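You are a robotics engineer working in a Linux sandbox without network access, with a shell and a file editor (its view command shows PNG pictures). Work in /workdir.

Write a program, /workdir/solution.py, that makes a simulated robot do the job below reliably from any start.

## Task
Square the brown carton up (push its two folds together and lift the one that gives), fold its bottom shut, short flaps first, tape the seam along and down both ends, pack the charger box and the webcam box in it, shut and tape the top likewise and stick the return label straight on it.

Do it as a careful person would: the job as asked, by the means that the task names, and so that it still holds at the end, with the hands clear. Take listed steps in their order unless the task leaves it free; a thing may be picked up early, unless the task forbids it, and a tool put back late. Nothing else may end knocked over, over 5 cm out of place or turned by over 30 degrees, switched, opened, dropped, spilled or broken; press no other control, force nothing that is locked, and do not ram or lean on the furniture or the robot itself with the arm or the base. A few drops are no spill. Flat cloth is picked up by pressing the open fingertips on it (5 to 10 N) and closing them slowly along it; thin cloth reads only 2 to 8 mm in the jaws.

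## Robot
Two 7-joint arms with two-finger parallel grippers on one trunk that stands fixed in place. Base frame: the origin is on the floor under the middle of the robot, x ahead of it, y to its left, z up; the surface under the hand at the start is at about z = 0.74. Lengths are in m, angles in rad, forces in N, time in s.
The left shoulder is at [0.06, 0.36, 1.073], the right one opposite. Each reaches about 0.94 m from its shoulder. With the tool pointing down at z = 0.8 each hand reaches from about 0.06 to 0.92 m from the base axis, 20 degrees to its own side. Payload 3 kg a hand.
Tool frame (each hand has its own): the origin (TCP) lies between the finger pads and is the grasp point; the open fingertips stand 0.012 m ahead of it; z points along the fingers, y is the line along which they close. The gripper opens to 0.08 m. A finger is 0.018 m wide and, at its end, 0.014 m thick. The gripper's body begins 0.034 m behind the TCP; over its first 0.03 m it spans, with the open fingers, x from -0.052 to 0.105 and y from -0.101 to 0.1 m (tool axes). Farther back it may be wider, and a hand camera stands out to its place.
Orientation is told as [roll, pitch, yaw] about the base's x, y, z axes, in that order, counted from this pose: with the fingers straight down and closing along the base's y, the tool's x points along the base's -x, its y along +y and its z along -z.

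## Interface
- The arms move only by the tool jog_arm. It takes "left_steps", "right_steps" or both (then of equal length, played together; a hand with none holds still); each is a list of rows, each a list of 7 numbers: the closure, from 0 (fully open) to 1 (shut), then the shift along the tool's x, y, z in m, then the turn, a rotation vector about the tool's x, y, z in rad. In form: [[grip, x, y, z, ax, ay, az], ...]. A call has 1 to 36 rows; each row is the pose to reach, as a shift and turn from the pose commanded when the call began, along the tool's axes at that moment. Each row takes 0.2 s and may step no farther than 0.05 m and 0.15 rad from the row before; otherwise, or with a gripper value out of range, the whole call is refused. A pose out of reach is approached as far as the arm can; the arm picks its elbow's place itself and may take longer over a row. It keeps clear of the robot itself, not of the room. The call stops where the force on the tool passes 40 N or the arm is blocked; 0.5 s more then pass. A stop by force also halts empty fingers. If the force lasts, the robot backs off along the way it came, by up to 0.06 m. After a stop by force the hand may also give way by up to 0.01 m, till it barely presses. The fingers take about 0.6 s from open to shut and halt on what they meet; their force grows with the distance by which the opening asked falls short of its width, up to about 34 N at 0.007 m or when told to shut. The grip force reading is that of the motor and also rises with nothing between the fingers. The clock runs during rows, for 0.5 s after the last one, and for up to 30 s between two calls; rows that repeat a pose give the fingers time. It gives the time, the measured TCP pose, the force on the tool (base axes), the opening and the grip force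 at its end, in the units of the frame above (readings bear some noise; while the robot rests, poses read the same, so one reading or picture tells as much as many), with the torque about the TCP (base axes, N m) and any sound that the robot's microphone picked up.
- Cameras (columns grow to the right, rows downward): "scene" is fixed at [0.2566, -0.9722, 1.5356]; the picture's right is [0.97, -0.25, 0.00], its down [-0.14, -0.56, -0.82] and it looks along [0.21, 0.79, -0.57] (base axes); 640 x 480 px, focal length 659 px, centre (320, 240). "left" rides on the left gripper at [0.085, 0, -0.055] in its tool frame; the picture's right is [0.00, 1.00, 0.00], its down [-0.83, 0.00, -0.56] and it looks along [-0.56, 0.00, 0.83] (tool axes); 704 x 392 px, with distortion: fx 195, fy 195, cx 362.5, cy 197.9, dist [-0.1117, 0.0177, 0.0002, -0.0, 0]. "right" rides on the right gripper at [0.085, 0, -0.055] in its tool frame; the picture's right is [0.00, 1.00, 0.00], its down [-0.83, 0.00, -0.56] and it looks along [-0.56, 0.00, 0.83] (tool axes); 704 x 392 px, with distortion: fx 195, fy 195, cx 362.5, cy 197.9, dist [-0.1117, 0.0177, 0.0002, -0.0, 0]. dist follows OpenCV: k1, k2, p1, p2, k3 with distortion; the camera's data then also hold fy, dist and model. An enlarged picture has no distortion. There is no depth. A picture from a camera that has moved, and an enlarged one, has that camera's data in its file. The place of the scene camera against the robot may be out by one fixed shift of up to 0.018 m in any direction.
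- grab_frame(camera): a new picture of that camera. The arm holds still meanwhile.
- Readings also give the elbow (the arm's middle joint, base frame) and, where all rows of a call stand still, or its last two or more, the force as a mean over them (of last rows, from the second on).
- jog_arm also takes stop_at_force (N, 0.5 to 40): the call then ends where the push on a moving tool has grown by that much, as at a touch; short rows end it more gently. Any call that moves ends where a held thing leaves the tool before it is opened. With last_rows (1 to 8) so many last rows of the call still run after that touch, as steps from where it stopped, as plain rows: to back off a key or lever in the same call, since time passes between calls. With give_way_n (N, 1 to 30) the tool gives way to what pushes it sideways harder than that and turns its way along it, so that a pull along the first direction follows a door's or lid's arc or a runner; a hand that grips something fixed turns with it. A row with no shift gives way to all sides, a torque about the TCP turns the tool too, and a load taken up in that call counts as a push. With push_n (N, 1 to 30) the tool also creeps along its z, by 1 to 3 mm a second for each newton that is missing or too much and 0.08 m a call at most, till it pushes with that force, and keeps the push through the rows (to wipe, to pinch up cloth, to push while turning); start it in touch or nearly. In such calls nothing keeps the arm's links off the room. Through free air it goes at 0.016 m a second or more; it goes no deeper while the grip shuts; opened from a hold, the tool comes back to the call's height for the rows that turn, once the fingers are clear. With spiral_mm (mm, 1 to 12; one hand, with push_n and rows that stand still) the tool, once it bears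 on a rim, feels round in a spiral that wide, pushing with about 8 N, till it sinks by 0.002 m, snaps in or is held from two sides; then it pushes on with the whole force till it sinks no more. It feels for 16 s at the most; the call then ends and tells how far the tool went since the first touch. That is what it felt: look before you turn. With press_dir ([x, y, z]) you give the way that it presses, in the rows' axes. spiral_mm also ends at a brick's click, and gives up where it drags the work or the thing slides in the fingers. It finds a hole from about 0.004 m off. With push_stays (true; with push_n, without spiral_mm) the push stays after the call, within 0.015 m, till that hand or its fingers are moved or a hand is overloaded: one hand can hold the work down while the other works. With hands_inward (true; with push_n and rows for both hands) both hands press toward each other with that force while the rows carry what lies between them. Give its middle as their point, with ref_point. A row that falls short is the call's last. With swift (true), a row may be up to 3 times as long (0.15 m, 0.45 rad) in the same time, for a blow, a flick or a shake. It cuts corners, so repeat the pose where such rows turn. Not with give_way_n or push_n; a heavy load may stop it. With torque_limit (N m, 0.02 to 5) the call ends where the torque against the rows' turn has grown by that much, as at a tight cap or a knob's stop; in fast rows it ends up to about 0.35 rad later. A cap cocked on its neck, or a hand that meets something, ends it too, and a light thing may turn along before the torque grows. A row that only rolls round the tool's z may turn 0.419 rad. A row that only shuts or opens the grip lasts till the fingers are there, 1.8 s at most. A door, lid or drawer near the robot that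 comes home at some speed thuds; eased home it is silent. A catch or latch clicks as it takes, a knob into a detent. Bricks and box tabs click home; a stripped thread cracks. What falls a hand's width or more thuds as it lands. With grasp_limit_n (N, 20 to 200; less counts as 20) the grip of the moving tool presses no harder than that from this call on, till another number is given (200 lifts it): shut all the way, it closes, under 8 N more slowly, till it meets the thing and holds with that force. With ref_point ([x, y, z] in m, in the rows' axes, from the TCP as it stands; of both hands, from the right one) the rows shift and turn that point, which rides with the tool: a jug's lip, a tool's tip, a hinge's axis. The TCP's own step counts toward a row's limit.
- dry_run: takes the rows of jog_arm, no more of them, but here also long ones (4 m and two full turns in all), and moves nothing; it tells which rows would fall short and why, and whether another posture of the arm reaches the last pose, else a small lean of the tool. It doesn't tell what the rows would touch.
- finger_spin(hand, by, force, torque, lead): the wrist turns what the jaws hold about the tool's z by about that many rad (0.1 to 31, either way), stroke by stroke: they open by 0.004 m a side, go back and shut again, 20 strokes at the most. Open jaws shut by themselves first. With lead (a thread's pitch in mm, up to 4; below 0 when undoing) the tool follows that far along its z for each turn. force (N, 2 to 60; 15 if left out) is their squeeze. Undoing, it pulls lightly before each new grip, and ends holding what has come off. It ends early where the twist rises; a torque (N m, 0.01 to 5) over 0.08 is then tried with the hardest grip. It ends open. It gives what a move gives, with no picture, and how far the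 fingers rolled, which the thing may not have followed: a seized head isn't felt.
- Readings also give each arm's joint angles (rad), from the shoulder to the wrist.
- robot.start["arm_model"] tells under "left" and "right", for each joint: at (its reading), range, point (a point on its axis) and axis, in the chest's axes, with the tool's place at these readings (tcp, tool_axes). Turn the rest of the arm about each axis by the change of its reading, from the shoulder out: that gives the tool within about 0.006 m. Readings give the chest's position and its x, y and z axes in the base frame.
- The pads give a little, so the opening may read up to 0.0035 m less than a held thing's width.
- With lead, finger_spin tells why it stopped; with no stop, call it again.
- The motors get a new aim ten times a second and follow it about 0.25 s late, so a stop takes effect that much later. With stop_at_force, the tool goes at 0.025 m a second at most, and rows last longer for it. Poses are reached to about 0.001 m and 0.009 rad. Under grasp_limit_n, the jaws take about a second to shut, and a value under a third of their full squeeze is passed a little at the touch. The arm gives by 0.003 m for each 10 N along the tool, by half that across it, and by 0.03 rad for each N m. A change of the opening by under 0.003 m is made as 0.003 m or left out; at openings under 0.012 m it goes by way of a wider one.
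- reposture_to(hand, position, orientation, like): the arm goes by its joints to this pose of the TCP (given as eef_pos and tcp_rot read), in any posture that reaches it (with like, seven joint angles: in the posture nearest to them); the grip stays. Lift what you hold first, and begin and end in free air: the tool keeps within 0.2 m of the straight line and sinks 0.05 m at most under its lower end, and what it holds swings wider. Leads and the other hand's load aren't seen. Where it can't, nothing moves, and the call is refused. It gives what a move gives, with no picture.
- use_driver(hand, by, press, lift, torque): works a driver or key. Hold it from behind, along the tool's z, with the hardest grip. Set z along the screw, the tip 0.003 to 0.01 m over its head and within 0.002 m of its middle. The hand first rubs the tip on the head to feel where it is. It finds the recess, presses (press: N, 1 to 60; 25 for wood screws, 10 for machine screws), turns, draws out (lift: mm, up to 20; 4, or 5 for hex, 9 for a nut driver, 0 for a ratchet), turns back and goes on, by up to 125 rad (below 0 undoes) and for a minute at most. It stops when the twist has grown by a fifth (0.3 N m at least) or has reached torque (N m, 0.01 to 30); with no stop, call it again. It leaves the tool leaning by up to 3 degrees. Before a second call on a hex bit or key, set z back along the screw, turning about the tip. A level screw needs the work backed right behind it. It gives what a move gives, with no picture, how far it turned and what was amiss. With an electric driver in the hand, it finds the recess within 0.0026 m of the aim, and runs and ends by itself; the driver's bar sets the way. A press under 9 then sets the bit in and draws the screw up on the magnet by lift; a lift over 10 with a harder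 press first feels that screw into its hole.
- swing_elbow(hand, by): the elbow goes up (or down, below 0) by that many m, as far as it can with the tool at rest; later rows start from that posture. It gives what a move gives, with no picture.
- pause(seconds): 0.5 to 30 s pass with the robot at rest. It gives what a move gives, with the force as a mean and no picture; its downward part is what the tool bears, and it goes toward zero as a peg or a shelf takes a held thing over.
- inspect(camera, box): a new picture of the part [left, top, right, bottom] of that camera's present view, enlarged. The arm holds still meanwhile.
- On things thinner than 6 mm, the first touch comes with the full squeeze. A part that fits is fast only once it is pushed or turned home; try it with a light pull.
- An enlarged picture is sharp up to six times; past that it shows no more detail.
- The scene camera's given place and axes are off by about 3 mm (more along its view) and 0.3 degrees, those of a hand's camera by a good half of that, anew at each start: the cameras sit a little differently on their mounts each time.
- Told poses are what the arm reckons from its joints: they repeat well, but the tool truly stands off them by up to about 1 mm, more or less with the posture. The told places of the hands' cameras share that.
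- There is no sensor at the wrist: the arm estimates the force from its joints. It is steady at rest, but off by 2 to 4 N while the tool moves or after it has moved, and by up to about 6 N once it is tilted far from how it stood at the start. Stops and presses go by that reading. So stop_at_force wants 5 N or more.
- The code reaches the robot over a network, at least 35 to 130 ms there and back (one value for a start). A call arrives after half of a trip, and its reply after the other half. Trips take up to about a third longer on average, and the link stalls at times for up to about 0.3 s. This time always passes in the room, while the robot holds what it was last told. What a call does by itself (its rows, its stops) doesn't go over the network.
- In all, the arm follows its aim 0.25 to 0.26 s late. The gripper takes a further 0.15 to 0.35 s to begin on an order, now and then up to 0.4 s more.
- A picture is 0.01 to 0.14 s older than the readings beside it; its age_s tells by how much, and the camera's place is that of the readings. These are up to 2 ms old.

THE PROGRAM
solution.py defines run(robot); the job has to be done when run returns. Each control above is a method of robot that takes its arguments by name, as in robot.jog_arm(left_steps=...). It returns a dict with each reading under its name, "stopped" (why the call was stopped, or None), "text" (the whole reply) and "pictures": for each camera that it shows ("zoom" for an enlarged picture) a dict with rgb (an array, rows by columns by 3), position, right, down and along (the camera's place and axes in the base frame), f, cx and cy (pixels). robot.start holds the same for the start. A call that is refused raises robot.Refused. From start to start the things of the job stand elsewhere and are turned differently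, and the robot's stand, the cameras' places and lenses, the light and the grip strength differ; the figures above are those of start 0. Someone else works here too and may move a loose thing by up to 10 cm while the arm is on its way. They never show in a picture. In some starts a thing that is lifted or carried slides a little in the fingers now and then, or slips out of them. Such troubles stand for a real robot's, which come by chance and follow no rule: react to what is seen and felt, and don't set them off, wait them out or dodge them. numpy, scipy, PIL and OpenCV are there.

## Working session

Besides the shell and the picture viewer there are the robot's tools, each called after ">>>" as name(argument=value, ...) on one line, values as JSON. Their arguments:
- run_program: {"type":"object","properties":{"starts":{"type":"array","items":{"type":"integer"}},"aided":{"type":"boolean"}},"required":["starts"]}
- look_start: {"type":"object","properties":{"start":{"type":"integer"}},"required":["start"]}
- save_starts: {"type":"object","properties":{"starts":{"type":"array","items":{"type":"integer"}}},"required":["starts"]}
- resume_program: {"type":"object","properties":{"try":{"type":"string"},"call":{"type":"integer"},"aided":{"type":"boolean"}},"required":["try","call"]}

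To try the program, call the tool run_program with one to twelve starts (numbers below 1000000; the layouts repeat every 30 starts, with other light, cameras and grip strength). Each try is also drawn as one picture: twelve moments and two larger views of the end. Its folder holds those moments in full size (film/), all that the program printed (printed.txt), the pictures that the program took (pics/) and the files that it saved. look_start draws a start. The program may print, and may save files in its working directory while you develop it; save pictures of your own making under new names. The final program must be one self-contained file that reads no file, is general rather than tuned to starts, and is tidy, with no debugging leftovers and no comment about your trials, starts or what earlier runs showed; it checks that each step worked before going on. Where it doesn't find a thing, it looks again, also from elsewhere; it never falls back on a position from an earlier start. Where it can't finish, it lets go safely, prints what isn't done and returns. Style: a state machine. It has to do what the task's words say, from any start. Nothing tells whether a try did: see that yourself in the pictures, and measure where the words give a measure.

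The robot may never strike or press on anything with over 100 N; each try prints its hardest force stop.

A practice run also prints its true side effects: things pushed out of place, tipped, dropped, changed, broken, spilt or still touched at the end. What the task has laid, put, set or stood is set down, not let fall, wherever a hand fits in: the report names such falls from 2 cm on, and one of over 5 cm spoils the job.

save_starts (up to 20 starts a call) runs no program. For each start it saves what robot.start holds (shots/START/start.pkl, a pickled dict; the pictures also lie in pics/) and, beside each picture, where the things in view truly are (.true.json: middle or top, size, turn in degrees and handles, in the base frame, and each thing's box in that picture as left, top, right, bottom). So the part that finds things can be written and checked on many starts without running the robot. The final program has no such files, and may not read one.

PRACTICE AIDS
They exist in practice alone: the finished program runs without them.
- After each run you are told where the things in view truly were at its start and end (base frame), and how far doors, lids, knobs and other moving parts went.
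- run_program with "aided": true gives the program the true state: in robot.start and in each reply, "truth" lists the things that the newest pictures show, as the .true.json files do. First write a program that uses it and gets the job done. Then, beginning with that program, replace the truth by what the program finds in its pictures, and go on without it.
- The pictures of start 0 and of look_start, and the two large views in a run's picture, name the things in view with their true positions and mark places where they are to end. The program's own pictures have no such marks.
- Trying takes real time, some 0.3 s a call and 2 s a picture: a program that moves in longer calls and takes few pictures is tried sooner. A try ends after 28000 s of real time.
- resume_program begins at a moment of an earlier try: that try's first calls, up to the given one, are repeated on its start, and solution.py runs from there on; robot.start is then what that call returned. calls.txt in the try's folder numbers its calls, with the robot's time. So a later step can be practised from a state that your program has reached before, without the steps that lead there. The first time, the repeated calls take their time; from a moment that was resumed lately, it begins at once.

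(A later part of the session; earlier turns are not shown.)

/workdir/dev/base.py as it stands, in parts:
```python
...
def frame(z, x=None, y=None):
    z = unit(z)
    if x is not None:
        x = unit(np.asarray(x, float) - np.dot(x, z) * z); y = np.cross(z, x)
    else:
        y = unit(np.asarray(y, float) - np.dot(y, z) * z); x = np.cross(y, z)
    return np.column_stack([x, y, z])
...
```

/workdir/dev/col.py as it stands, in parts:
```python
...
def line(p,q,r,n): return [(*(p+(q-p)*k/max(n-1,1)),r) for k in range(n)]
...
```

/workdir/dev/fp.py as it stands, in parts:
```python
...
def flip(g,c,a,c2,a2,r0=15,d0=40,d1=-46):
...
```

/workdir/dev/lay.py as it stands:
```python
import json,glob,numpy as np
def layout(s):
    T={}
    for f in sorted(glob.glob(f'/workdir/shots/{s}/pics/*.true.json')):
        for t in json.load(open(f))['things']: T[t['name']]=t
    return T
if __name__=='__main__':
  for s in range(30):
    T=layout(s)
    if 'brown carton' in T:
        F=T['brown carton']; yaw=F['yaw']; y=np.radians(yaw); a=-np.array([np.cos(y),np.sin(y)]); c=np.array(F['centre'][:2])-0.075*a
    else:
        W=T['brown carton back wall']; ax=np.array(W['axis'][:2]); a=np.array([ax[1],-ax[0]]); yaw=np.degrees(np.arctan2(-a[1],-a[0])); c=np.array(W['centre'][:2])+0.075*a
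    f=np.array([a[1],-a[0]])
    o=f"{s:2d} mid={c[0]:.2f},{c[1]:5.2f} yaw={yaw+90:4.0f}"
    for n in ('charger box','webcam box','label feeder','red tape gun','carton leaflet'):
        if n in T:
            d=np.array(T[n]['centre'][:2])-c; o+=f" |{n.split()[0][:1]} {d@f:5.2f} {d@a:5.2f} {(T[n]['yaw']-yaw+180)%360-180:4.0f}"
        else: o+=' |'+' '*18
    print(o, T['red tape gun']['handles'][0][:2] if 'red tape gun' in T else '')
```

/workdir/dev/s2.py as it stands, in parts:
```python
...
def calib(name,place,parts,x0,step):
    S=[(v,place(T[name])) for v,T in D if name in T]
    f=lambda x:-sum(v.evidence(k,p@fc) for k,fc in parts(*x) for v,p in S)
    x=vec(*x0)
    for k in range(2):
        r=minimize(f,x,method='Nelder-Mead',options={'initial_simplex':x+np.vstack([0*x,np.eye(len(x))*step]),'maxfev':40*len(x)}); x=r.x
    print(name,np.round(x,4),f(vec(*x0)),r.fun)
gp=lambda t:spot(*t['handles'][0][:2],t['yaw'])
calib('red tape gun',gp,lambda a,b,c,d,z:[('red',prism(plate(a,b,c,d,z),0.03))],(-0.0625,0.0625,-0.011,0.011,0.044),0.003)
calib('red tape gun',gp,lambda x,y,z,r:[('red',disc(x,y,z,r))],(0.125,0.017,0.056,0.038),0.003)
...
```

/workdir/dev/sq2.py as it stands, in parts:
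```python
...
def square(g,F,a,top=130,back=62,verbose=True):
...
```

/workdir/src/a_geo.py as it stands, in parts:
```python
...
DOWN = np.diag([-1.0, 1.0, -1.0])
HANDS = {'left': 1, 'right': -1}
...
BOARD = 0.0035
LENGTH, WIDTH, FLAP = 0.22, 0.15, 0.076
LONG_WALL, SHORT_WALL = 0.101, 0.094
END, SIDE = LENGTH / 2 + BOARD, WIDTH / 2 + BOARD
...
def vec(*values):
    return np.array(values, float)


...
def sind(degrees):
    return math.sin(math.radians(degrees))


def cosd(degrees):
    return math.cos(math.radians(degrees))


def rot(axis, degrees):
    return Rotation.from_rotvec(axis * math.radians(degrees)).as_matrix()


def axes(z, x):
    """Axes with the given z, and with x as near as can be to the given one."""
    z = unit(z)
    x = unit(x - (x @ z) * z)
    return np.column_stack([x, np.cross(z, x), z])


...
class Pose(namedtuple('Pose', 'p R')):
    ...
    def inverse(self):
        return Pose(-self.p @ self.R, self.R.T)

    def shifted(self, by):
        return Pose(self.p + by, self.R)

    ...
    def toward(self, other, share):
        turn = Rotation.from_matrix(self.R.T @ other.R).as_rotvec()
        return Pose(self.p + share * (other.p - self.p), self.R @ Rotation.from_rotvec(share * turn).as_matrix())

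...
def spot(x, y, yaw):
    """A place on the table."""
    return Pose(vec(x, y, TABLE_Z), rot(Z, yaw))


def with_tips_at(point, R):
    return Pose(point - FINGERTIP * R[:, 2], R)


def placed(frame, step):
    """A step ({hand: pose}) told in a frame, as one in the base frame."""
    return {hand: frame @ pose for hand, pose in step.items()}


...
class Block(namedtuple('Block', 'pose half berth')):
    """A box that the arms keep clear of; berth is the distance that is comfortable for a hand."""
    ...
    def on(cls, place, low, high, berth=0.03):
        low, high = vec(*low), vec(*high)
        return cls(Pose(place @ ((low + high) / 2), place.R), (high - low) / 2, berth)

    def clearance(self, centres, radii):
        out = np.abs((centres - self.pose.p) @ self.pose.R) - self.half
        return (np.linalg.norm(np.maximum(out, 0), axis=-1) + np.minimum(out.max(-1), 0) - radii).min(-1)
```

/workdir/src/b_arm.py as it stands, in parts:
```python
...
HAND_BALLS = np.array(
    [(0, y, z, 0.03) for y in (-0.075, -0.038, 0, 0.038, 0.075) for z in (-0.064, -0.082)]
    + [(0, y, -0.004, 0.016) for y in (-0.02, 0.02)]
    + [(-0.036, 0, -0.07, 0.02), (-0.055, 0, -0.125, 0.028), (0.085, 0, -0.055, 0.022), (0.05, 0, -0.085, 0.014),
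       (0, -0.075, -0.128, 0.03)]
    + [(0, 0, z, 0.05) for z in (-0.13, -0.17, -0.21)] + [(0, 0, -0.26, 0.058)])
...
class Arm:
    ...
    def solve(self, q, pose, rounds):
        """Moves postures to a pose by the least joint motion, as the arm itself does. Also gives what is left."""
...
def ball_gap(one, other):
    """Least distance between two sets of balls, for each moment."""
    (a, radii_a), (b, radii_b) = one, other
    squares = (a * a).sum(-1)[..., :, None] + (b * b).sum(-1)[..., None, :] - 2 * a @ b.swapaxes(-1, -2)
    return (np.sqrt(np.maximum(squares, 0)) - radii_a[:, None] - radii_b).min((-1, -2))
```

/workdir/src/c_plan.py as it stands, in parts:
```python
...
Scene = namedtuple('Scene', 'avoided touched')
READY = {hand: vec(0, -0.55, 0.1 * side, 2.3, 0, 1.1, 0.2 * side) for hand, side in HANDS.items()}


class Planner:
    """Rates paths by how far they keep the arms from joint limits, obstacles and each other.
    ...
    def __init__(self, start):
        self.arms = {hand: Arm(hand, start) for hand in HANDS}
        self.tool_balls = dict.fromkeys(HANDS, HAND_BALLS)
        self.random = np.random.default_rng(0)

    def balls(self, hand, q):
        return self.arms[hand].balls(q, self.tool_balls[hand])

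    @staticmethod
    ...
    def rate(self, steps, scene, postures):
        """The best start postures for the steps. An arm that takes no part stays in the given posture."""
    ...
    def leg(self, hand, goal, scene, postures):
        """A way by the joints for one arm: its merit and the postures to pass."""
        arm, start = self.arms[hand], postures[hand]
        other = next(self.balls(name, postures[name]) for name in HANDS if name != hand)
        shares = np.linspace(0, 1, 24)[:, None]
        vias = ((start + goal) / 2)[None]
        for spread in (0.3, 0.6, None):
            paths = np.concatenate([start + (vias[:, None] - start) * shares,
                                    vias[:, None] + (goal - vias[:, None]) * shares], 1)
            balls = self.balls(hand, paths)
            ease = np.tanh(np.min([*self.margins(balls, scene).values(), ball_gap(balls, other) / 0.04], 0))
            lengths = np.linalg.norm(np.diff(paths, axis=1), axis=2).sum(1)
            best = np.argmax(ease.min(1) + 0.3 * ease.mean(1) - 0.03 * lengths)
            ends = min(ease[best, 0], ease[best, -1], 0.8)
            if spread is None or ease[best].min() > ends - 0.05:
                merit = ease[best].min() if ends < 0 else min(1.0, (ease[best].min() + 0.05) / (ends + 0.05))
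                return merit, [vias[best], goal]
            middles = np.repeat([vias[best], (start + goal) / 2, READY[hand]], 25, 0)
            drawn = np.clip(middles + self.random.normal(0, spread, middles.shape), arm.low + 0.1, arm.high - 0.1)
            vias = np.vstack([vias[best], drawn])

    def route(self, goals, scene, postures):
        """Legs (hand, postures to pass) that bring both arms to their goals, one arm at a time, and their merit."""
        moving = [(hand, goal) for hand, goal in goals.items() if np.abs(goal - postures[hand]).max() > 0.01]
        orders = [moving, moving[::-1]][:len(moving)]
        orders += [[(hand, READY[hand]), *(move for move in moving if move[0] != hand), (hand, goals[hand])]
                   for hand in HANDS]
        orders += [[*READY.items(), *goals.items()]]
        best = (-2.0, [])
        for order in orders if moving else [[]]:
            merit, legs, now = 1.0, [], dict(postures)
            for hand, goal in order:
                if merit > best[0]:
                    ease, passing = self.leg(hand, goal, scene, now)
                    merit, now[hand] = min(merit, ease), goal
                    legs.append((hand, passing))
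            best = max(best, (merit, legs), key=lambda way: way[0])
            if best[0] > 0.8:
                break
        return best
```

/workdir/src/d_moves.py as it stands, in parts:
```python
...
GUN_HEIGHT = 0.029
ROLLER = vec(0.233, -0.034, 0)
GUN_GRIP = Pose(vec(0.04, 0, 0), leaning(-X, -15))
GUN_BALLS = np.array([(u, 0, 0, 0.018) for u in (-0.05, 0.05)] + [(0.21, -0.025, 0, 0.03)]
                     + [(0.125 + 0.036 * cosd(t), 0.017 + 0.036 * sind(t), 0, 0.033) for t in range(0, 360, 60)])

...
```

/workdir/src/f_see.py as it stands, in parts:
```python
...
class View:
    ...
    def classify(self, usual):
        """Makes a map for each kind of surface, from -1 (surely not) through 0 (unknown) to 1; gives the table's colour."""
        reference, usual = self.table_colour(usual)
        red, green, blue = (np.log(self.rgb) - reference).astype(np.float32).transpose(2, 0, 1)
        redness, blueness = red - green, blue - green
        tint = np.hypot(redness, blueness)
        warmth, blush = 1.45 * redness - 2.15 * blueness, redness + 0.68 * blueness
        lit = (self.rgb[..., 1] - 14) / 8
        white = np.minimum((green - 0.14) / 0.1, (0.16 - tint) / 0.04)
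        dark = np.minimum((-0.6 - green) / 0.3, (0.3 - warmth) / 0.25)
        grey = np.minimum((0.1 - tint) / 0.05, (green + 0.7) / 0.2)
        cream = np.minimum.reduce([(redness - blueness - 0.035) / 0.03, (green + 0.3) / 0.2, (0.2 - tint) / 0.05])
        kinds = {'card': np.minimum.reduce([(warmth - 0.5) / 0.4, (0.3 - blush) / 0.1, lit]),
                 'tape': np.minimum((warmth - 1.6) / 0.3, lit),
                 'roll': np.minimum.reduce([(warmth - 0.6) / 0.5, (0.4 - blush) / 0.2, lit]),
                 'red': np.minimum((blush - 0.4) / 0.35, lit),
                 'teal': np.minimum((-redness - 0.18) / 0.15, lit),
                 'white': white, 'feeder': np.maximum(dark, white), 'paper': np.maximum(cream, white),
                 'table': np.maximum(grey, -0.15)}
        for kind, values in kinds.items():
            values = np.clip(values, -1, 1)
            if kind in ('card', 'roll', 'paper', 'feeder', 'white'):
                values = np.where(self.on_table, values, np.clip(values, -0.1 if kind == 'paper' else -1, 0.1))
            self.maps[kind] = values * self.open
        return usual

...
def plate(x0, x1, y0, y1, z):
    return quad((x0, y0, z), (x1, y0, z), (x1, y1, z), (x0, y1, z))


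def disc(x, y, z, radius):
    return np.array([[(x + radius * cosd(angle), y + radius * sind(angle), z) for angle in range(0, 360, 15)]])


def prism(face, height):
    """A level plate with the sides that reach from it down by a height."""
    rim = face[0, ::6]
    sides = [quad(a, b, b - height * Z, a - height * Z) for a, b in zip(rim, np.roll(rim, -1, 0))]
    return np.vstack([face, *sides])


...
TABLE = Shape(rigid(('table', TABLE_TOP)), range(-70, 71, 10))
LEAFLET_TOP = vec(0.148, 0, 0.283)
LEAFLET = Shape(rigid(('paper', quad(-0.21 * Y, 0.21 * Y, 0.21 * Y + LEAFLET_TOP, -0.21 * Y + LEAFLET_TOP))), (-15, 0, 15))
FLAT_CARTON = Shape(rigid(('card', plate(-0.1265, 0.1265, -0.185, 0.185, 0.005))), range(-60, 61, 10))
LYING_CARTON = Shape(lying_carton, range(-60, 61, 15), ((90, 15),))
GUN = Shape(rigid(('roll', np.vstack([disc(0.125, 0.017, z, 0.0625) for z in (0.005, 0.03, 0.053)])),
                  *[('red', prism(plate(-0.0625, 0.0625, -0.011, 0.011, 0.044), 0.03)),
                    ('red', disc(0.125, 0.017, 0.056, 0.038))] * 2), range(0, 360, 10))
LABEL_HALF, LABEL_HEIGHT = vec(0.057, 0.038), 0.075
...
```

```bash
cd /workdir; python - <<'E'
p='/workdir/src/f_see.py'; s=open(p).read()
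s=s.replace("dark = np.minimum((-0.6 - green) / 0.3, (0.3 - warmth) / 0.25)","dark = np.minimum((-0.4 - green) / 0.25, (-0.08 - warmth) / 0.15)")
s=s.replace("vec(0.148, 0, 0.283)","vec(0.116, 0, 0.28)")
s=s.replace("disc(0.125, 0.017, z, 0.0625) for z in (0.005, 0.03, 0.053)","disc(*ROLL, z, 0.0625) for z in (0.005, 0.03, 0.052)").replace("plate(-0.0625, 0.0625, -0.011, 0.011, 0.044)","plate(-0.058, 0.069, -0.01, 0.01, 0.045)").replace("disc(0.125, 0.017, 0.056, 0.038)","disc(*ROLL, 0.052, 0.037)")
s=s.replace("plate(-0.1265, 0.1265, -0.185, 0.185, 0.005)","plate(-0.1265, 0.1265, -0.185, 0.185, 0.006)")
open(p,'w').write(s)
p='/workdir/src/d_moves.py'; s=open(p).read()
s=s.replace("ROLLER = vec(0.233, -0.034, 0)","ROLLER, ROLL = vec(0.233, -0.034, 0), vec(0.13, 0.024)").replace("(0.125 + 0.036 * cosd(t), 0.017 + 0.036 * sind(t), 0, 0.033)","(ROLL[0] + 0.036 * cosd(t), ROLL[1] + 0.036 * sind(t), 0, 0.033)")
open(p,'w').write(s)
p='/workdir/dev/s2.py'; s=open(p).read()
s=s[:s.index("calib('red tape gun'")]+'''calib('red tape gun',gp,lambda a,b,c,w,t:[('red',prism(plate(a,b,c-w,c+w,0.045),0.03)@rot(Z,t*500).T)],(-0.058,0.069,0,0.01,0),0.003)
calib('red tape gun',gp,lambda x,y,r:[('roll',np.vstack([disc(x,y,z,r) for z in (0.005,0.03,0.052)])),('red',disc(x,y,0.052,0.037))],(0.13,0.024,0.0625),0.003)
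calib('return label',lambda t:spot(*t['centre'][:2],t['yaw']+90),lambda a,b,c,z:[('feeder',np.vstack([prism(plate(a,b,-c,c,z),z),plate(-0.057,0.057,-0.038,0.038,0.075)]))],(-0.026,0.085,0.06,0.073),0.003)
'''
open(p,'w').write(s)
E
python dev/s2.py; python dev/s1.py
```

```text
red tape gun [-0.058  0.069 -0.001  0.009  0.002] -28679.80100333805 -29325.372406217444
red tape gun [0.13  0.025 0.054] -59609.47694940162 -82096.67595442034
return label [-0.022  0.081  0.056  0.07 ] -144506.8949080503 -156382.07249971826
1 3s T0.54 [ 0.575 -0.231] 0 |lea 0.66 -1,-1,-0.3 |bro 0.96 -1,-4,-0.6 |red 0.72 ? |ret 0.80 0,-4,0.7 |cha 0.93 2,0,0.5 |web 0.82 -1,-2,1.0
6 3s T0.55 [ 0.574 -0.228] 0 |lea 0.60 -5,-3,1.5 |bro 0.98 -1,-3,0.6 |red 0.75 ? |ret 0.86 -2,-2,1.1 |cha 0.93 -2,2,-0.1 |web 0.80 -2,2,0.7
12 3s T0.46 [ 0.574 -0.23 ] 0 |lea 0.73 1,-1,-0.3 |bro 0.94 -0,-2,-0.5 |red 0.67 ? |ret 0.86 -3,0,-0.7 |cha 0.96 1,0,-0.7 |web 0.82 2,-1,1.0
23 3s T0.51 [ 0.664 -0.211] -45 |lea 0.68 1,-5,0.7 |bro 0.92 -2,0,-0.4 |red 0.70 -2,3,1.3 |ret 0.76 -2,-3,1.0 |cha 0.96 3,-1,-2.6 |web 0.83 0,-0,1.0
```

```bash
cd /workdir; grep -n "pack(g\|spread(g\|carry(g" runs/031_start16/solution.py | cut -c1-200; cut -c1-260 runs/031_start16/printed.txt | grep -E "z0\.|rel|out:|^w " | cut -c1-250 | sed 's/btf.*| FL/FL/' ; grep -n "flip(g\|turn1(g\|square(g" runs/030_start16/solution.py runs/019_start16/solution.py | cut -c1-200;  cut -c1-400 runs/030_start16/printed.txt | head -14
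```

```text
257:def carry(g,c,a,c2,a2,tipz):
332:def spread(g,c,a,H,top=90,wait=6,lean=22):
349:def pack(g,c,a,name,size,floor,pitch0,pitch1,off):
367:    carry(g,c,a,c2,a2,0.918); c,a=box2(g); print(c,a)
368:    spread(g,c,a,0.8455)
371:    pack(g,c,a,'charger box',(0.125,0.054,0.036),(0.14,0.11,0.095,0.085,0.08,0.075,0.07,0.065),27,10,0.018)
w 0.0539 [ 0.7 -1.1 -3.3]
[25] z0.14: [0.507, -0.158, 0.793] y-120.0 t89 bbf=88 FL[0.3, -0.4, -4.9] FR[-0.3, 0.3, 1.6] ('charger box', [0.438, -0.117, 0.86], -30.0, 17)
[26] z0.11: [0.507, -0.158, 0.793] y-120.0 t89 bbf=88 FL[1.0, -2.0, -3.6] FR[-0.3, 0.3, 1.5] ('charger box', [0.438, -0.117, 0.83], -30.0, 17)
[27] z0.095: [0.507, -0.158, 0.793] y-120.0 t89 bbf=88 FL[1.8, -0.8, -4.5] FR[-0.2, 0.3, 1.5] ('charger box', [0.438, -0.117, 0.816], -30.0, 17)
[28] z0.085: [0.507, -0.158, 0.793] y-120.0 t89 bbf=88 FL[1.0, -1.2, -2.6] FR[-0.4, 0.3, 1.3] ('charger box', [0.438, -0.117, 0.806], -30.0, 17)
[29] z0.08: [0.507, -0.158, 0.793] y-120.0 t89 bbf=88 FL[-0.6, 0.5, -5.7] FR[-0.4, 0.3, 1.3] ('charger box', [0.438, -0.117, 0.801], -30.0, 17)
[30] z0.075: [0.507, -0.158, 0.793] y-120.0 t89 bbf=88 FL[-1.7, 0.4, -5.8] FR[-0.5, 0.3, 1.3] ('charger box', [0.438, -0.117, 0.796], -30.0, 17)
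[31] z0.07: [0.507, -0.158, 0.793] y-120.0 t89 bbf=88 FL[0.0, 0.6, -5.0] FR[-0.4, 0.4, 1.3] ('charger box', [0.438, -0.117, 0.791], -30.0, 17)
[33] z0.065: [0.507, -0.158, 0.793] y-120.0 t89 bbf=88 FL[2.9, -1.9, -4.2] FR[-0.5, 0.3, 1.3] ('charger box', [0.438, -0.117, 0.785], -30.0, 17)
[35] rel: [0.509, -0.159, 0.792] y-120.0 t88 bbf=88 FL[1.2, -0.7, -1.0] FR[-0.4, 0.3, 1.3] ('charger box', [0.444, -0.12, 0.763], -30.0, 2)
[37] out: [0.509, -0.159, 0.792] y-120.0 t88 bbf=88 FL[1.7, -0.1, -0.9] FR[0.0, 0.7, 1.1] ('charger box', [0.444, -0.12, 0.763], -30.0, 2)
runs/030_start16/solution.py:179:def square(g,F,a,top=130,back=62,verbose=True):
runs/030_start16/solution.py:223:def turn1(g,F,a,dest,a2):
runs/030_start16/solution.py:312:def flip(g,c,a,c2,a2,r0=15,d0=40,d1=-46):
runs/030_start16/solution.py:331:    flip(g,c,a,V(0.48,-0.11,0),Y)
runs/019_start16/solution.py:176:def square(g,F,a,top=130,back=62,verbose=True):
runs/019_start16/solution.py:220:def turn1(g,F,a,dest,a2):
runs/019_start16/solution.py:237:    square(g,F,a)
runs/019_start16/solution.py:239:    turn1(g,F,a,V(0.48,-0.12,0),Y)
[ 0.44125094 -0.11825     0.866     ] [0.5       0.8660254 0.       ]
L[-1.88 -0.64  2.09  1.85  1.24  1.74  1.  ] R[-0.41 -0.71  0.4   3.03  1.39  1.15  1.25]
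L[-1.97 -0.86  2.24  1.85  1.38  1.65  0.85] R[-0.44 -0.07  0.51  2.93  1.73  0.86  0.69]
[3] pre: [0.375, -0.08, 0.866] y-120.0 t90 bbf=88 bw=90 fbf=88 ftf=-0 rbf=90 rtf=-0 rw=90 | FL[-0.3, -0.6, 0.1] FR[0.9, 2.0, -2.7]
gap 0.0015 -1 -0; gap 0.0000 2 1; gap -0.0015 5 4; gap -0.0030 8 7; gap -0.0045 12 10; [9] up: [0.404, -0.11, 0.922] y-89.0 t90 bbf=88 bw=90 fbf=88 ftf=-0 rbf=90 rtf=-0 rw=90 | FL[1.1, 11.7, -1.9] FR[-0.2, -9.8, -3.5]
L[-1.63 -0.5   2.05  2.29  1.6   1.24  1.08] R[-0.45  0.15  0.44  2.45  0.96  1.08  0.98]
[10] r4: [0.423, -0.109, 0.846] y-90.0 t30 bbf=88 bw=90 fbf=88 ftf=-0 rbf=90 rtf=-0 rw=90 | FL[0.4, 13.8, 0.8] FR[-0.1, -7.7, -7.6]
L[-1.58 -0.52  2.08  2.53  2.35  1.4  -0.25] R[-0.6   0.21  0.47  2.61  1.56  1.22 -0.46]
[12] r8: [0.499, -0.11, 0.822] y-90.0 t30 bbf=88 bw=90 fbf=88 ftf=-0 rbf=90 rtf=-0 rw=90 | FL[-0.6, 12.0, 1.0] FR[1.4, -8.3, -7.4]
L[-1.83 -1.04  2.02  2.14  2.04  2.24 -1.23] R[-0.58  0.56  0.44  2.18  0.9   1.56 -1.31]
[14] r12: [0.557, -0.11, 0.873] y-90.0 t90 bbf=88 btf=1 bw=90 fbf=88 ftf=-0 lbf=90 ltf=0 lw=90 rbf=90 rtf=-0 rw=90 | FL[-2.2, 10.1, -1.4] FR[1.5, -7.9, -3.5]
L[-1.34 -1.26  1.61  2.29  1.96  1.87 -1.9 ] R[-0.52  0.13  0.55  2.45  0.88  1.01 -2.07]
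[17] down: [0.557, -0.109, 0.795] y-90.0 t90 bbf=88 btf=1 bw=90 fbf=88 ftf=-0 lbf=90 ltf=0 lw=90 rbf=90 rtf=-0 rw=90 | FL[0.2, 10.0, 5.3] FR[0.3, -9.7, 1.7]
[20] free: [0.559, -0.109, 0.792] y-90.0 t88 bbf=88 btf=1 bw=90 fbf=88 ftf=-0 lbf=90 ltf=0 lw=90 rbf=90 rtf=-0 rw=90 | FL[-1.4, 0.1, 0.0] FR[0.4, 2.6, -4.2]
```

```bash
cd /workdir; cat > src/d_moves.py <<'E'

# ---------------------------------------------------------------- hand poses and strokes

def both(make):
    """A step for both hands from a function of the side (left 1, right -1)."""
    return {hand: make(side) for hand, side in HANDS.items()}


def raised(step, by):
    return {hand: pose.shifted(by * Z) for hand, pose in step.items()}


def leaning(toward, degrees):
    """Tool axes with the camera on the given side, the fingers pointing down and that far toward it."""
    return axes(sind(degrees) * toward - cosd(degrees) * Z, toward)


def on_flat(height):
    """Fingertips on top of the flat carton."""
    return both(lambda side: with_tips_at(vec(0, side * 0.11, height), leaning(Y, 0)))


def on_folds(angle, tilt=0.0, slide=0.0, gap=0.0):
    """Fingertips on the two folds of the flat carton, as its walls open to an angle.

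    The lower long wall may tilt up, and its crease on the table may slide toward the right hand.
    """
    crease = vec(0, (WIDTH - LENGTH) / 2 - slide, BOARD)
    rise = angle - tilt
    ease = 0.004 * np.clip((angle - 6) / 20, 0, 1) + BOARD * sind(min(angle, 90))
    sink = 0.005 * min(angle / 4, 1) - BOARD * (1 - cosd(rise))
    left, right = rot(X, -max(0, rise - 50)), rot(X, max(0, tilt - 18))
    out, up = 0.009 + gap + ease, 0.014 - BOARD
    return {'left': Pose(crease + LENGTH * vec(0, cosd(tilt), sind(tilt)) + left @ vec(0, out, up), left @ leaning(Y, 0)),
            'right': Pose(crease + WIDTH * vec(0, -cosd(rise), sind(rise)) + right @ vec(0, -out, up) - sink * Z,
                          right @ leaning(Y, 0))}


def opening(angles, gap):
    """Opens the tube past square, so that it springs back to square."""
    return [on_folds(angle, np.interp(angle, (50, 85, 130), (0, 30, 35)), np.interp(angle, (50, 110), (0, 0.085)), gap)
            for angle in angles]


def letting_down(gap):
    return [on_folds(angle, np.interp(angle, (88, 96, 106, 130), (8, 10.5, 14, 35)), 0.085, gap)
            for angle in (126, 122, 118, 114, 110, 106, 101, 96, 92, 88)]


def squaring():
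    return [raised(on_folds(0, gap=0.011), 0.17), on_folds(0, gap=0.005), *opening((25, 50, 70, 85, 110, 130), 0)]


def clamp(height, roll, tilt, gap, forward=0.0):
    """Fingertips against both end walls. Roll turns them about the carton's length, tilt about their own line."""
    def pose(side):
        R = axes(-side * Y, cosd(roll) * Z + sind(roll) * X) @ rot(Y, -tilt)
        return with_tips_at(vec(forward, side * (END + gap + 0.008 * abs(sind(tilt))), height), R)
    return both(pose)


class Turnover(namedtuple('Turnover', 'heights rolls tilts forward tops')):
    """A turn of the carton about its length between the two hands, which lean in from above at both ends of it.

    Heights are those of the fingertips at the start, on the way and at the end, tops those of the carton before and
    after; forward is how far the fingertips end up beyond its middle.
    """

    def taking(self, gap):
        return clamp(self.heights[0], self.rolls[0], self.tilts[0], gap)

    def leaving(self, gap):
        return clamp(self.heights[2], self.rolls[1], self.tilts[1], gap, self.forward)

    def way(self, start, end, gap):
        """From the start place to just over the end place, in the base frame."""
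        lifted = raised(self.taking(gap), self.heights[1] - self.heights[0])
        steps = [placed(start.toward(end, share), lifted) for share in np.linspace(0, 1, 4)]
        for share in np.linspace(0, 1, 13)[1:]:
            tilt = np.interp(share, (0, 1), self.tilts)
            steps.append(placed(end, clamp(self.heights[1], np.interp(share, (0, 1), self.rolls), tilt, gap,
                                           share * self.forward)))
        return steps + [placed(end, raised(self.leaving(gap), 0.012))]

    def outline(self, start, end):
        return [placed(start, raised(self.taking(0.04), self.tops[0] + 0.06 - self.heights[0])),
                placed(start, self.taking(0.02)), *self.way(start, end, 0),
                placed(end, self.leaving(0)), placed(end, self.leaving(0.02)),
                placed(end, raised(self.leaving(0.04), self.tops[1] + 0.04 - self.heights[2]))]


TUBE = LONG_WALL + 2 * FLAP
BOTTOM_UP, UPRIGHT = 0.177, 0.1055
STANDING_UP = [Turnover((0.108, 0.18, TUBE / 2), (roll, roll + 90), tilts, 0.031, (WIDTH + 2 * BOARD, TUBE))
               for roll, tilts in ((-20, (45, 20)), (-45, (40, 28)), (-70, (20, 30)), (-120, (-20, 32)))]
TURNING_OVER = [Turnover((0.105, 0.16, 0.0755), (roll, roll + turn), (tilt, -45), 0.0, (0.18, 0.18))
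                for roll, turn, tilt in ((15, -180, 40), (30, -180, 50), (-15, 180, 40), (0, -180, 50))]


def on_short_flaps(height):
    """Jaws round the two upright short flaps."""
    return both(lambda side: Pose(vec(-0.04 * side, side * (END - BOARD / 2), height), DOWN))


def carrying(crease, start, end):
    """Takes the carton by its short flaps from one place to another, in the base frame."""
    grip = on_short_flaps(crease - BOARD + FLAP - 0.014)
    return [placed(start, raised(grip, 0.12)), placed(start, grip),
            *(placed(start.toward(end, share), raised(grip, 0.008)) for share in np.linspace(0, 1, 5)),
            placed(end, grip), placed(end, raised(grip, 0.07))]


def astride_ends(inside, height, lean):
    """Open hands astride the end walls, the inner fingertip that far inside; the right one may lean away."""
    def pose(side):
        R = rot(X, -5 * side) @ rot(Y, lean * (side < 0)) @ rot(Z, -15 * side) @ DOWN
        return with_tips_at(vec(0, side * (LENGTH / 2 - inside), height) + 0.047 * side * R[:, 1], R)
    return both(pose)


def short_fold(crease, lean):
    """Folds the short flaps well past level, so that they spring back to level."""
    way = ((-0.035, 0.17), (-0.035, 0.055), (0.01, 0.055), (0.03, 0.045), (0.033, 0.02), (0.033, 0), (0.03, -0.015),
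           (0.028, -0.028), (0.03, 0.01), (0.03, 0.06), (-0.03, 0.14))
    return [astride_ends(inside, crease - BOARD + up, lean) for inside, up in way]


def beside_sides(out, height, lean, near, face):
    """Shut hands leaning in over the long sides, hand `near` nearer the robot.

    The point (out, height) is the fingertips' inner edge for face 1, their outer edge for face -1.
    """
    def pose(side):
        way = X * (-1 if side == HANDS[near] else 1)
        R = leaning(way, -lean)
        return with_tips_at(out * way + height * Z + 0.008 * face * R[:, 0], R)
    return both(pose)


def long_fold(crease, spread, near):
    """Folds the long flaps down level, from upright or from spread out."""
    way = [(0.15, 0.16), (0.15, 0.04), (0.13, 0.04), (0.11, 0.048)] if spread else [(0.11, 0.17), (0.11, 0.06)]
    for angle in (-15, 0, 10, 20, 30, 45, 60, 75, 90):
        reach = np.interp(angle, (0, 90), (0.058, 0.04))
        way.append((WIDTH / 2 - reach * sind(angle) + BOARD * cosd(angle), reach * cosd(angle) + BOARD * sind(angle)))
    return [beside_sides(out, crease + up, 30, near, 1) for out, up in way + [(0.05, 0.03), (0.08, 0.09), (0.1, 0.14)]]


def spreading(near):
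    """Bends the long flaps outward, out of the way of the hand that packs."""
    arc = [(0.072 + 0.06 * sind(angle), 0.062 * cosd(angle)) for angle in (0, 10, 20, 30, 45, 60, 75, 90, 60, 30)]
    return [beside_sides(out, UPRIGHT + up, 22, near, -1) for out, up in [(0.062, 0.17), (0.062, 0.062), *arc, (0.1, 0.13)]]


def on_seam(along, height, lean):
    """Fingertips astride the seam."""
    return with_tips_at(vec(0, along, height), leaning(-Y, lean))


# The tape gun's frame: origin under the middle of the handle, x toward the nose, z up as it lies on its side
ROLLER, ROLL = vec(0.233, -0.034, 0.029), vec(0.13, 0.024)
GUN_GRIP = Pose(vec(0.04, 0, ROLLER[2]), leaning(-X, -15))
GUN_BALLS = np.array([(*GUN_GRIP.inverse() @ vec(x, y, ROLLER[2]), radius) for x, y, radius in (
    (-0.05, 0, 0.018), (0.21, -0.025, 0.03), *((*ROLL + 0.03 * vec(cosd(t), sind(t)), 0.033) for t in range(0, 360, 60)))])


def rolling(along, height, lean):
    """The hand that holds the gun, its roller on the seam's plane and its handle leaning the way it goes (-y)."""
    R = axes(X, sind(lean) * Y - cosd(lean) * Z)
    return Pose(vec(0, along, height) - R @ ROLLER, R) @ GUN_GRIP


def taping(top, lean):
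    """The outline of the stroke with the gun, and of the left hand that holds the flaps at its start and its end."""
    way = ((0.15, 0.09, -5, -0.01, 0.0), (0.14, -0.042, -10, -0.01, 0.0), (0.12, -0.042, -10, -0.01, 0.0),
           (0.12, 0.01, -10, -0.01, 0.0), (0.085, 0.01, -10, -0.01, 0.0))
    steps = [{'right': rolling(s, top + z, tilt), 'left': on_seam(along, top + up, lean)} for s, z, tilt, along, up in way]
    aside = on_seam(0.02, top + 0.05, lean).shifted(-0.14 * X)
    way = ((0.085, 0.01, -10), (0, 0.01, 10), (-0.08, 0.008, 35))
    steps += [{'right': rolling(s, top + z, tilt), 'left': aside} for s, z, tilt in way]
    way = ((-0.08, 0.008, 35), (-0.116, 0.006, 50), (-0.116, -0.045, 50), (-0.116, -0.045, 40), (-0.16, -0.045, 40),
           (-0.2, 0.1, 30))
    return steps + [{'right': rolling(s, top + z, tilt), 'left': on_seam(0.07, top, lean)} for s, z, tilt in way]
E
cat > dev/p2.py <<'E'
import pickle,time,sys
exec(''.join(open(f'/workdir/src/{n}.py').read() for n in ('a_geo','b_arm','c_plan','d_moves')))
np.set_printoptions(precision=2,suppress=True,linewidth=160)
st=pickle.load(open('/workdir/shots/16/start.pkl','rb')); PL=Planner(st)
def room(T):
    F=T@Pose(vec(0.109,0,0),np.eye(3))
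    return Scene(dict(wall=Block.on(T,(0.28,-2,-1),(1,2,2)),leaflet=Block(Pose(F@vec(0.058,0,0.14),F.R@rot(Y,22.5)),vec(0.003,0.21,0.152),0.03),table=Block.on(T,(-0.275,-0.4,-0.1),(0.275,0.4,0),0.012)),{})
def best(B,opts,gun=False):
    PL.tool_balls['right']=np.vstack([HAND_BALLS,GUN_BALLS]) if gun else HAND_BALLS
    r=[(PL.rate(st,B,READY),k) for k,st in opts.items()]
    return max(r,key=lambda t:t[0].merit)
def fmt(r): return f"{r[0].merit:5.2f}{'' if r[0].merit>0.55 else ''.join(w[0] for w in r[0].why.split()):3s}{r[1]!s:>3s} "
P=lambda S,steps:[placed(S,s) for s in steps]
if __name__=='__main__':
  for h in HANDS: p=PL.arms[h].pose(READY[h]); print(p.p,p.R[:,2],p.R[:,0])
  print('                 shortsB     shortsT     longsB      longsT      tapeB       tapeT       flip(S>O)   flip(S>S)   turn(O>O)   turn(O>S)')
  for T in (spot(0.50,-0.13,0),spot(0.525,-0.23,0),spot(0.625,-0.10,0),spot(0.664,-0.211,-45)):
    B=room(T)
    for dy,yaw in ((0.02,-35),(0.02,-25),(0.02,-15),(0.02,-5),(-0.08,-25),(-0.08,-15)) if T.yaw==0 else ((-0.1,-45),(-0.1,-35),(-0.1,-25),(-0.02,-45),(-0.02,-35)):
        t=time.time()
        S=spot(*(T@vec(-0.16,dy,0))[:2],yaw); O=spot(0.46,-0.12,0) if T.yaw==0 else spot(0.55,-0.15,-20)
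        o=[best(B,{l:P(S,short_fold(H,l)) for l in (0,15)}) for H in (BOTTOM_UP,UPRIGHT)]
        o+=[best(B,{'l':P(S,long_fold(H,H<0.15,'left'))}) for H in (BOTTOM_UP,UPRIGHT)]
        o+=[best(B,{l:P(S,taping(H+BOARD,l)) for l in (0,-20,20)},True) for H in (BOTTOM_UP,UPRIGHT)]
        o+=[best(B,{i:v.outline(S,E) for i,v in enumerate(TURNING_OVER)}) for E in (O,S)]
        o+=[best(B,{i:v.outline(O,E) for i,v in enumerate(STANDING_UP)}) for E in (O,S)]
        print(f'{S.p[0]:.2f} {S.p[1]:.2f} {yaw:4d}',''.join(map(fmt,o)),f'{time.time()-t:.1f}s')
E
python dev/p2.py
```

```text
[0.5  0.31 1.22] [ 0.29  0.03 -0.96] [-0.95 -0.1  -0.29]
[ 0.5  -0.41  1.22] [ 0.29  0.03 -0.96] [-0.95 -0.1  -0.29]
                 shortsB     shortsT     longsB      longsT      tapeB       tapeT       flip(S>O)   flip(S>S)   turn(O>O)   turn(O>S)
0.34 -0.11  -35 -1.00rr   0 -1.00rr   0  0.80     l  0.67     l  0.09oa   0  0.08oa   0 -1.00rr   0 -1.00rr   0  0.84     3 -1.00rr   0  2.3s
0.34 -0.11  -25  0.26roa 15  0.08rjl 15  0.85     l  0.78     l  0.08oa   0  0.08oa   0 -1.00rr   0 -1.00rr   0  0.84     3 -1.00rr   0  2.5s
0.34 -0.11  -15  0.62    15  0.45rjl 15  0.88     l  0.84     l  0.08oa   0  0.08oa   0  0.44rjl  1 -1.00rr   0  0.84     3 -1.00rr   0  2.6s
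0.34 -0.11   -5  0.77    15  0.69    15  0.91     l  0.81     l  0.08oa   0  0.08oa   0  0.73     1 -1.00rr   0  0.84     3 -1.00rr   0  2.7s
0.34 -0.21  -25  0.23rjl 15  0.07rjl 15  0.89     l  0.86     l  0.08oa   0  0.09oa   0  0.18rjl  1 -1.00rr   0  0.84     3 -1.00rr   0  2.5s
0.34 -0.21  -15  0.44rjl 15  0.41rjl 15  0.88     l  0.79     l  0.08oa   0  0.09oa   0  0.66     1 -1.00rr   0  0.84     3 -1.00rr   0  2.6s
0.36 -0.21  -35  0.08rjl 15 -1.00rr   0  0.90     l  0.86     l  0.08oa   0  0.09oa   0 -1.00rr   0 -1.00rr   0  0.84     3 -1.00rr   0  2.5s
0.36 -0.21  -25  0.50roa 15  0.26rjl 15  0.91     l  0.88     l  0.08oa   0  0.09oa   0  0.43rjl  1 -1.00rr   0  0.84     3 -1.00rr   0  2.7s
0.36 -0.21  -15  0.62    15  0.54rjl 15  0.88     l  0.84     l  0.08oa   0  0.08oa   0  0.75     1  0.01rjl  1  0.84     3 -1.00rr   0  2.7s
0.36 -0.21   -5  0.80    15  0.79    15  0.02oa   l  0.44oa   l  0.08oa   0  0.08oa   0  0.84     1  0.53rjl  1  0.84     3  0.42rjl  3  2.9s
0.36 -0.31  -25  0.57    15  0.44rjl 15  0.72     l  0.07oa   l  0.08oa   0  0.09oa   0  0.74     1  0.22rjl  0  0.84     3  0.15rjl  2  2.5s
0.36 -0.31  -15  0.76    15  0.72    15 -0.35oa   l -0.71oa   l -0.03oa   0 -0.01oa   0  0.83     1  0.61     0  0.84     3  0.58     3  2.6s
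0.46 -0.08  -35  0.80    15  0.75    15  0.86     l  0.77     l  0.09oa   0  0.09oa   0  0.47rjl  1 -1.00rr   0  0.84     3 -0.26ll   0  2.5s
0.46 -0.08  -25  0.88    15  0.85    15  0.88     l  0.82     l -1.00rr   0  0.04oa   0  0.76     1  0.30rjl  1  0.84     3  0.48rjl  3  2.6s
0.46 -0.08  -15  0.93    15  0.91    15  0.91     l  0.84     l -1.00rr   0 -1.00rr   0  0.86     1  0.68     1  0.84     3  0.68     3  2.4s
0.46 -0.08   -5  0.94    15  0.93    15  0.91     l  0.81     l -1.00rr   0 -1.00rr   0  0.86     0  0.82     0  0.84     3  0.77     3  2.6s
0.46 -0.18  -25  0.86    15  0.83    15  0.92     l  0.88     l  0.05oa   0  0.09oa   0  0.82     1  0.34rjl  1  0.84     3  0.24rjl  2  2.8s
0.46 -0.18  -15  0.93    15  0.90    15  0.92     l  0.86     l -0.57oa  20 -0.50oa -20  0.86     1  0.68     0  0.84     3  0.62     3  3.0s
0.48 -0.17  -45  0.72    15  0.61    15  0.93     l  0.79     l  0.09oa   0  0.09oa   0 -1.00rr   0 -1.00lr   0  0.83     3 -1.00lr   0  2.2s
0.48 -0.17  -35  0.83    15  0.78    15  0.92     l  0.84     l  0.09oa   0  0.09oa   0  0.67     1  0.04rjl  1  0.83     3  0.21rjl  3  2.5s
0.48 -0.17  -25  0.89    15  0.87    15  0.92     l  0.86     l  0.08oa   0  0.09oa   0  0.82     1  0.45rjl  0  0.83     3  0.39rjl  2  2.7s
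0.54 -0.11  -45  0.86    15  0.83    15  0.93     l  0.83     l -1.00rr   0 -1.00rr   0  0.67     3 -1.00lr   0  0.83     3 -1.00lr   0  1.8s
0.54 -0.11  -35  0.91    15  0.89    15  0.93     l  0.85     l -1.00rr   0 -1.00rr   0  0.81     1  0.56     1  0.83     3  0.55rjl  3  2.3s
```

```bash
cd /workdir; python - <<'E'
p='/workdir/src/c_plan.py'; s=open(p).read()
s=s.replace("READY = {hand: vec(0, -0.55, 0.1 * side, 2.3, 0, 1.1, 0.2 * side) for hand, side in HANDS.items()}\n","")
s=s.replace("        self.random = np.random.default_rng(0)\n","""        self.random = np.random.default_rng(0)
        self.parked = {hand: arm.solve(vec(0, -0.6, 0, 2.4, 0, 1.2, 0)[None],
                                       Pose(vec(0.4, 0.47 * HANDS[hand], 1.17), DOWN), 20)[0][0]
                       for hand, arm in self.arms.items()}
""")
s=s.replace("READY[hand]","self.parked[hand]").replace("*READY.items()","*self.parked.items()")
open(p,'w').write(s)
E
sed -i 's/READY/PL.parked/g' dev/p2.py; cat > dev/p3.py <<'E'
exec(open('/workdir/dev/p2.py').read().split("if __name__")[0])
print(PL.parked)
GB=np.vstack([HAND_BALLS,GUN_BALLS])
def hb(p,B=HAND_BALLS): return p@B[:,:3],B[:,3]
for lean in (0,-20,20):
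    print(lean,np.round([ball_gap(hb(s['left']),hb(s['right'],GB))*1e3 for s in taping(0.18,lean)]))
NB=np.vstack([HAND_BALLS[:10],HAND_BALLS[12:]])
def cl(step,lo,hi):
    b=Block.on(Pose(vec(0,0,0),np.eye(3)),lo,hi); c,r=hb(step['left'],NB); d=np.array([b.clearance(c[i:i+1],r[i:i+1]) for i in range(len(r))]); return f'{d.min()*1e3:.0f}#{d.argmin()} low {(c[:,2]-r).min()*1e3:.0f}'
for v in STANDING_UP: print(v.rolls,v.tilts,cl(v.taking(-0.004),(-0.1265,-END,0),(0.1265,END,0.157)),'|',cl(v.leaving(-0.004),(-SIDE,-END,0),(SIDE,END,TUBE)))
for v in TURNING_OVER: print(v.rolls,v.tilts,cl(v.taking(-0.004),(-SIDE,-END,0),(SIDE,END,0.1805)),'|',cl(v.leaving(-0.004),(-SIDE,-END,0),(SIDE,END,0.18)))
for lean in (0,10,15,20):
    o=[]
    for s in short_fold(BOTTOM_UP,lean)[1:9]:
        c,r=hb(s['right'],NB); o.append([min(Block.on(Pose(vec(0,0,0),np.eye(3)),(x-0.002,-0.11,0),(x+0.002,0.11,TUBE)).clearance(c,r) for x in (xx,))*1e3 for xx in (-0.077,0.077)]+[ball_gap(hb(s['left']),hb(s['right']))*1e3])
    print('short',lean,np.round(np.min(o,0)))
E
python dev/p3.py
```

```text
{'left': array([-0.09, -0.65, -0.17,  2.42, -0.11,  1.37, -0.21]), 'right': array([-0.09, -0.65, -0.17,  2.42, -0.11,  1.37, -0.21])}
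0 [ 61.  57.  42.  60.  30.  71.   3.  41.  13.  67.  60.  39.  83. 145.]
-20 [112.  98.  80.  98.  68.  92.   5.  19.  -1.  43.  48.  32.  72.  62.]
20 [  1.  21.   8. -11. -18.  45.   3.  63.  28.  92.  88.  67. 111. 167.]
(-20, 70) (45, 20) 25#6 low 103 | 37#12 low 35
(-45, 45) (40, 28) 5#12 low 60 | 12#12 low 69
(-70, 20) (20, 30) 11#12 low 16 | -6#12 low 107
(-120, -30) (-20, 32) 40#2 low 26 | -10#12 low 94
(15, -165) (40, -45) 7#12 low 103 | 14#10 low 41
(30, -150) (50, -45) -6#12 low 88 | 14#10 low 42
(-15, 165) (40, -45) 7#12 low 103 | 14#10 low 41
(0, -180) (50, -45) 8#12 low 125 | 14#10 low 41
short 0 [18.  4. 53.]
short 10 [23. -7. 54.]
short 15 [26. -8. 55.]
short 20 [ 31. -13.  56.]
```

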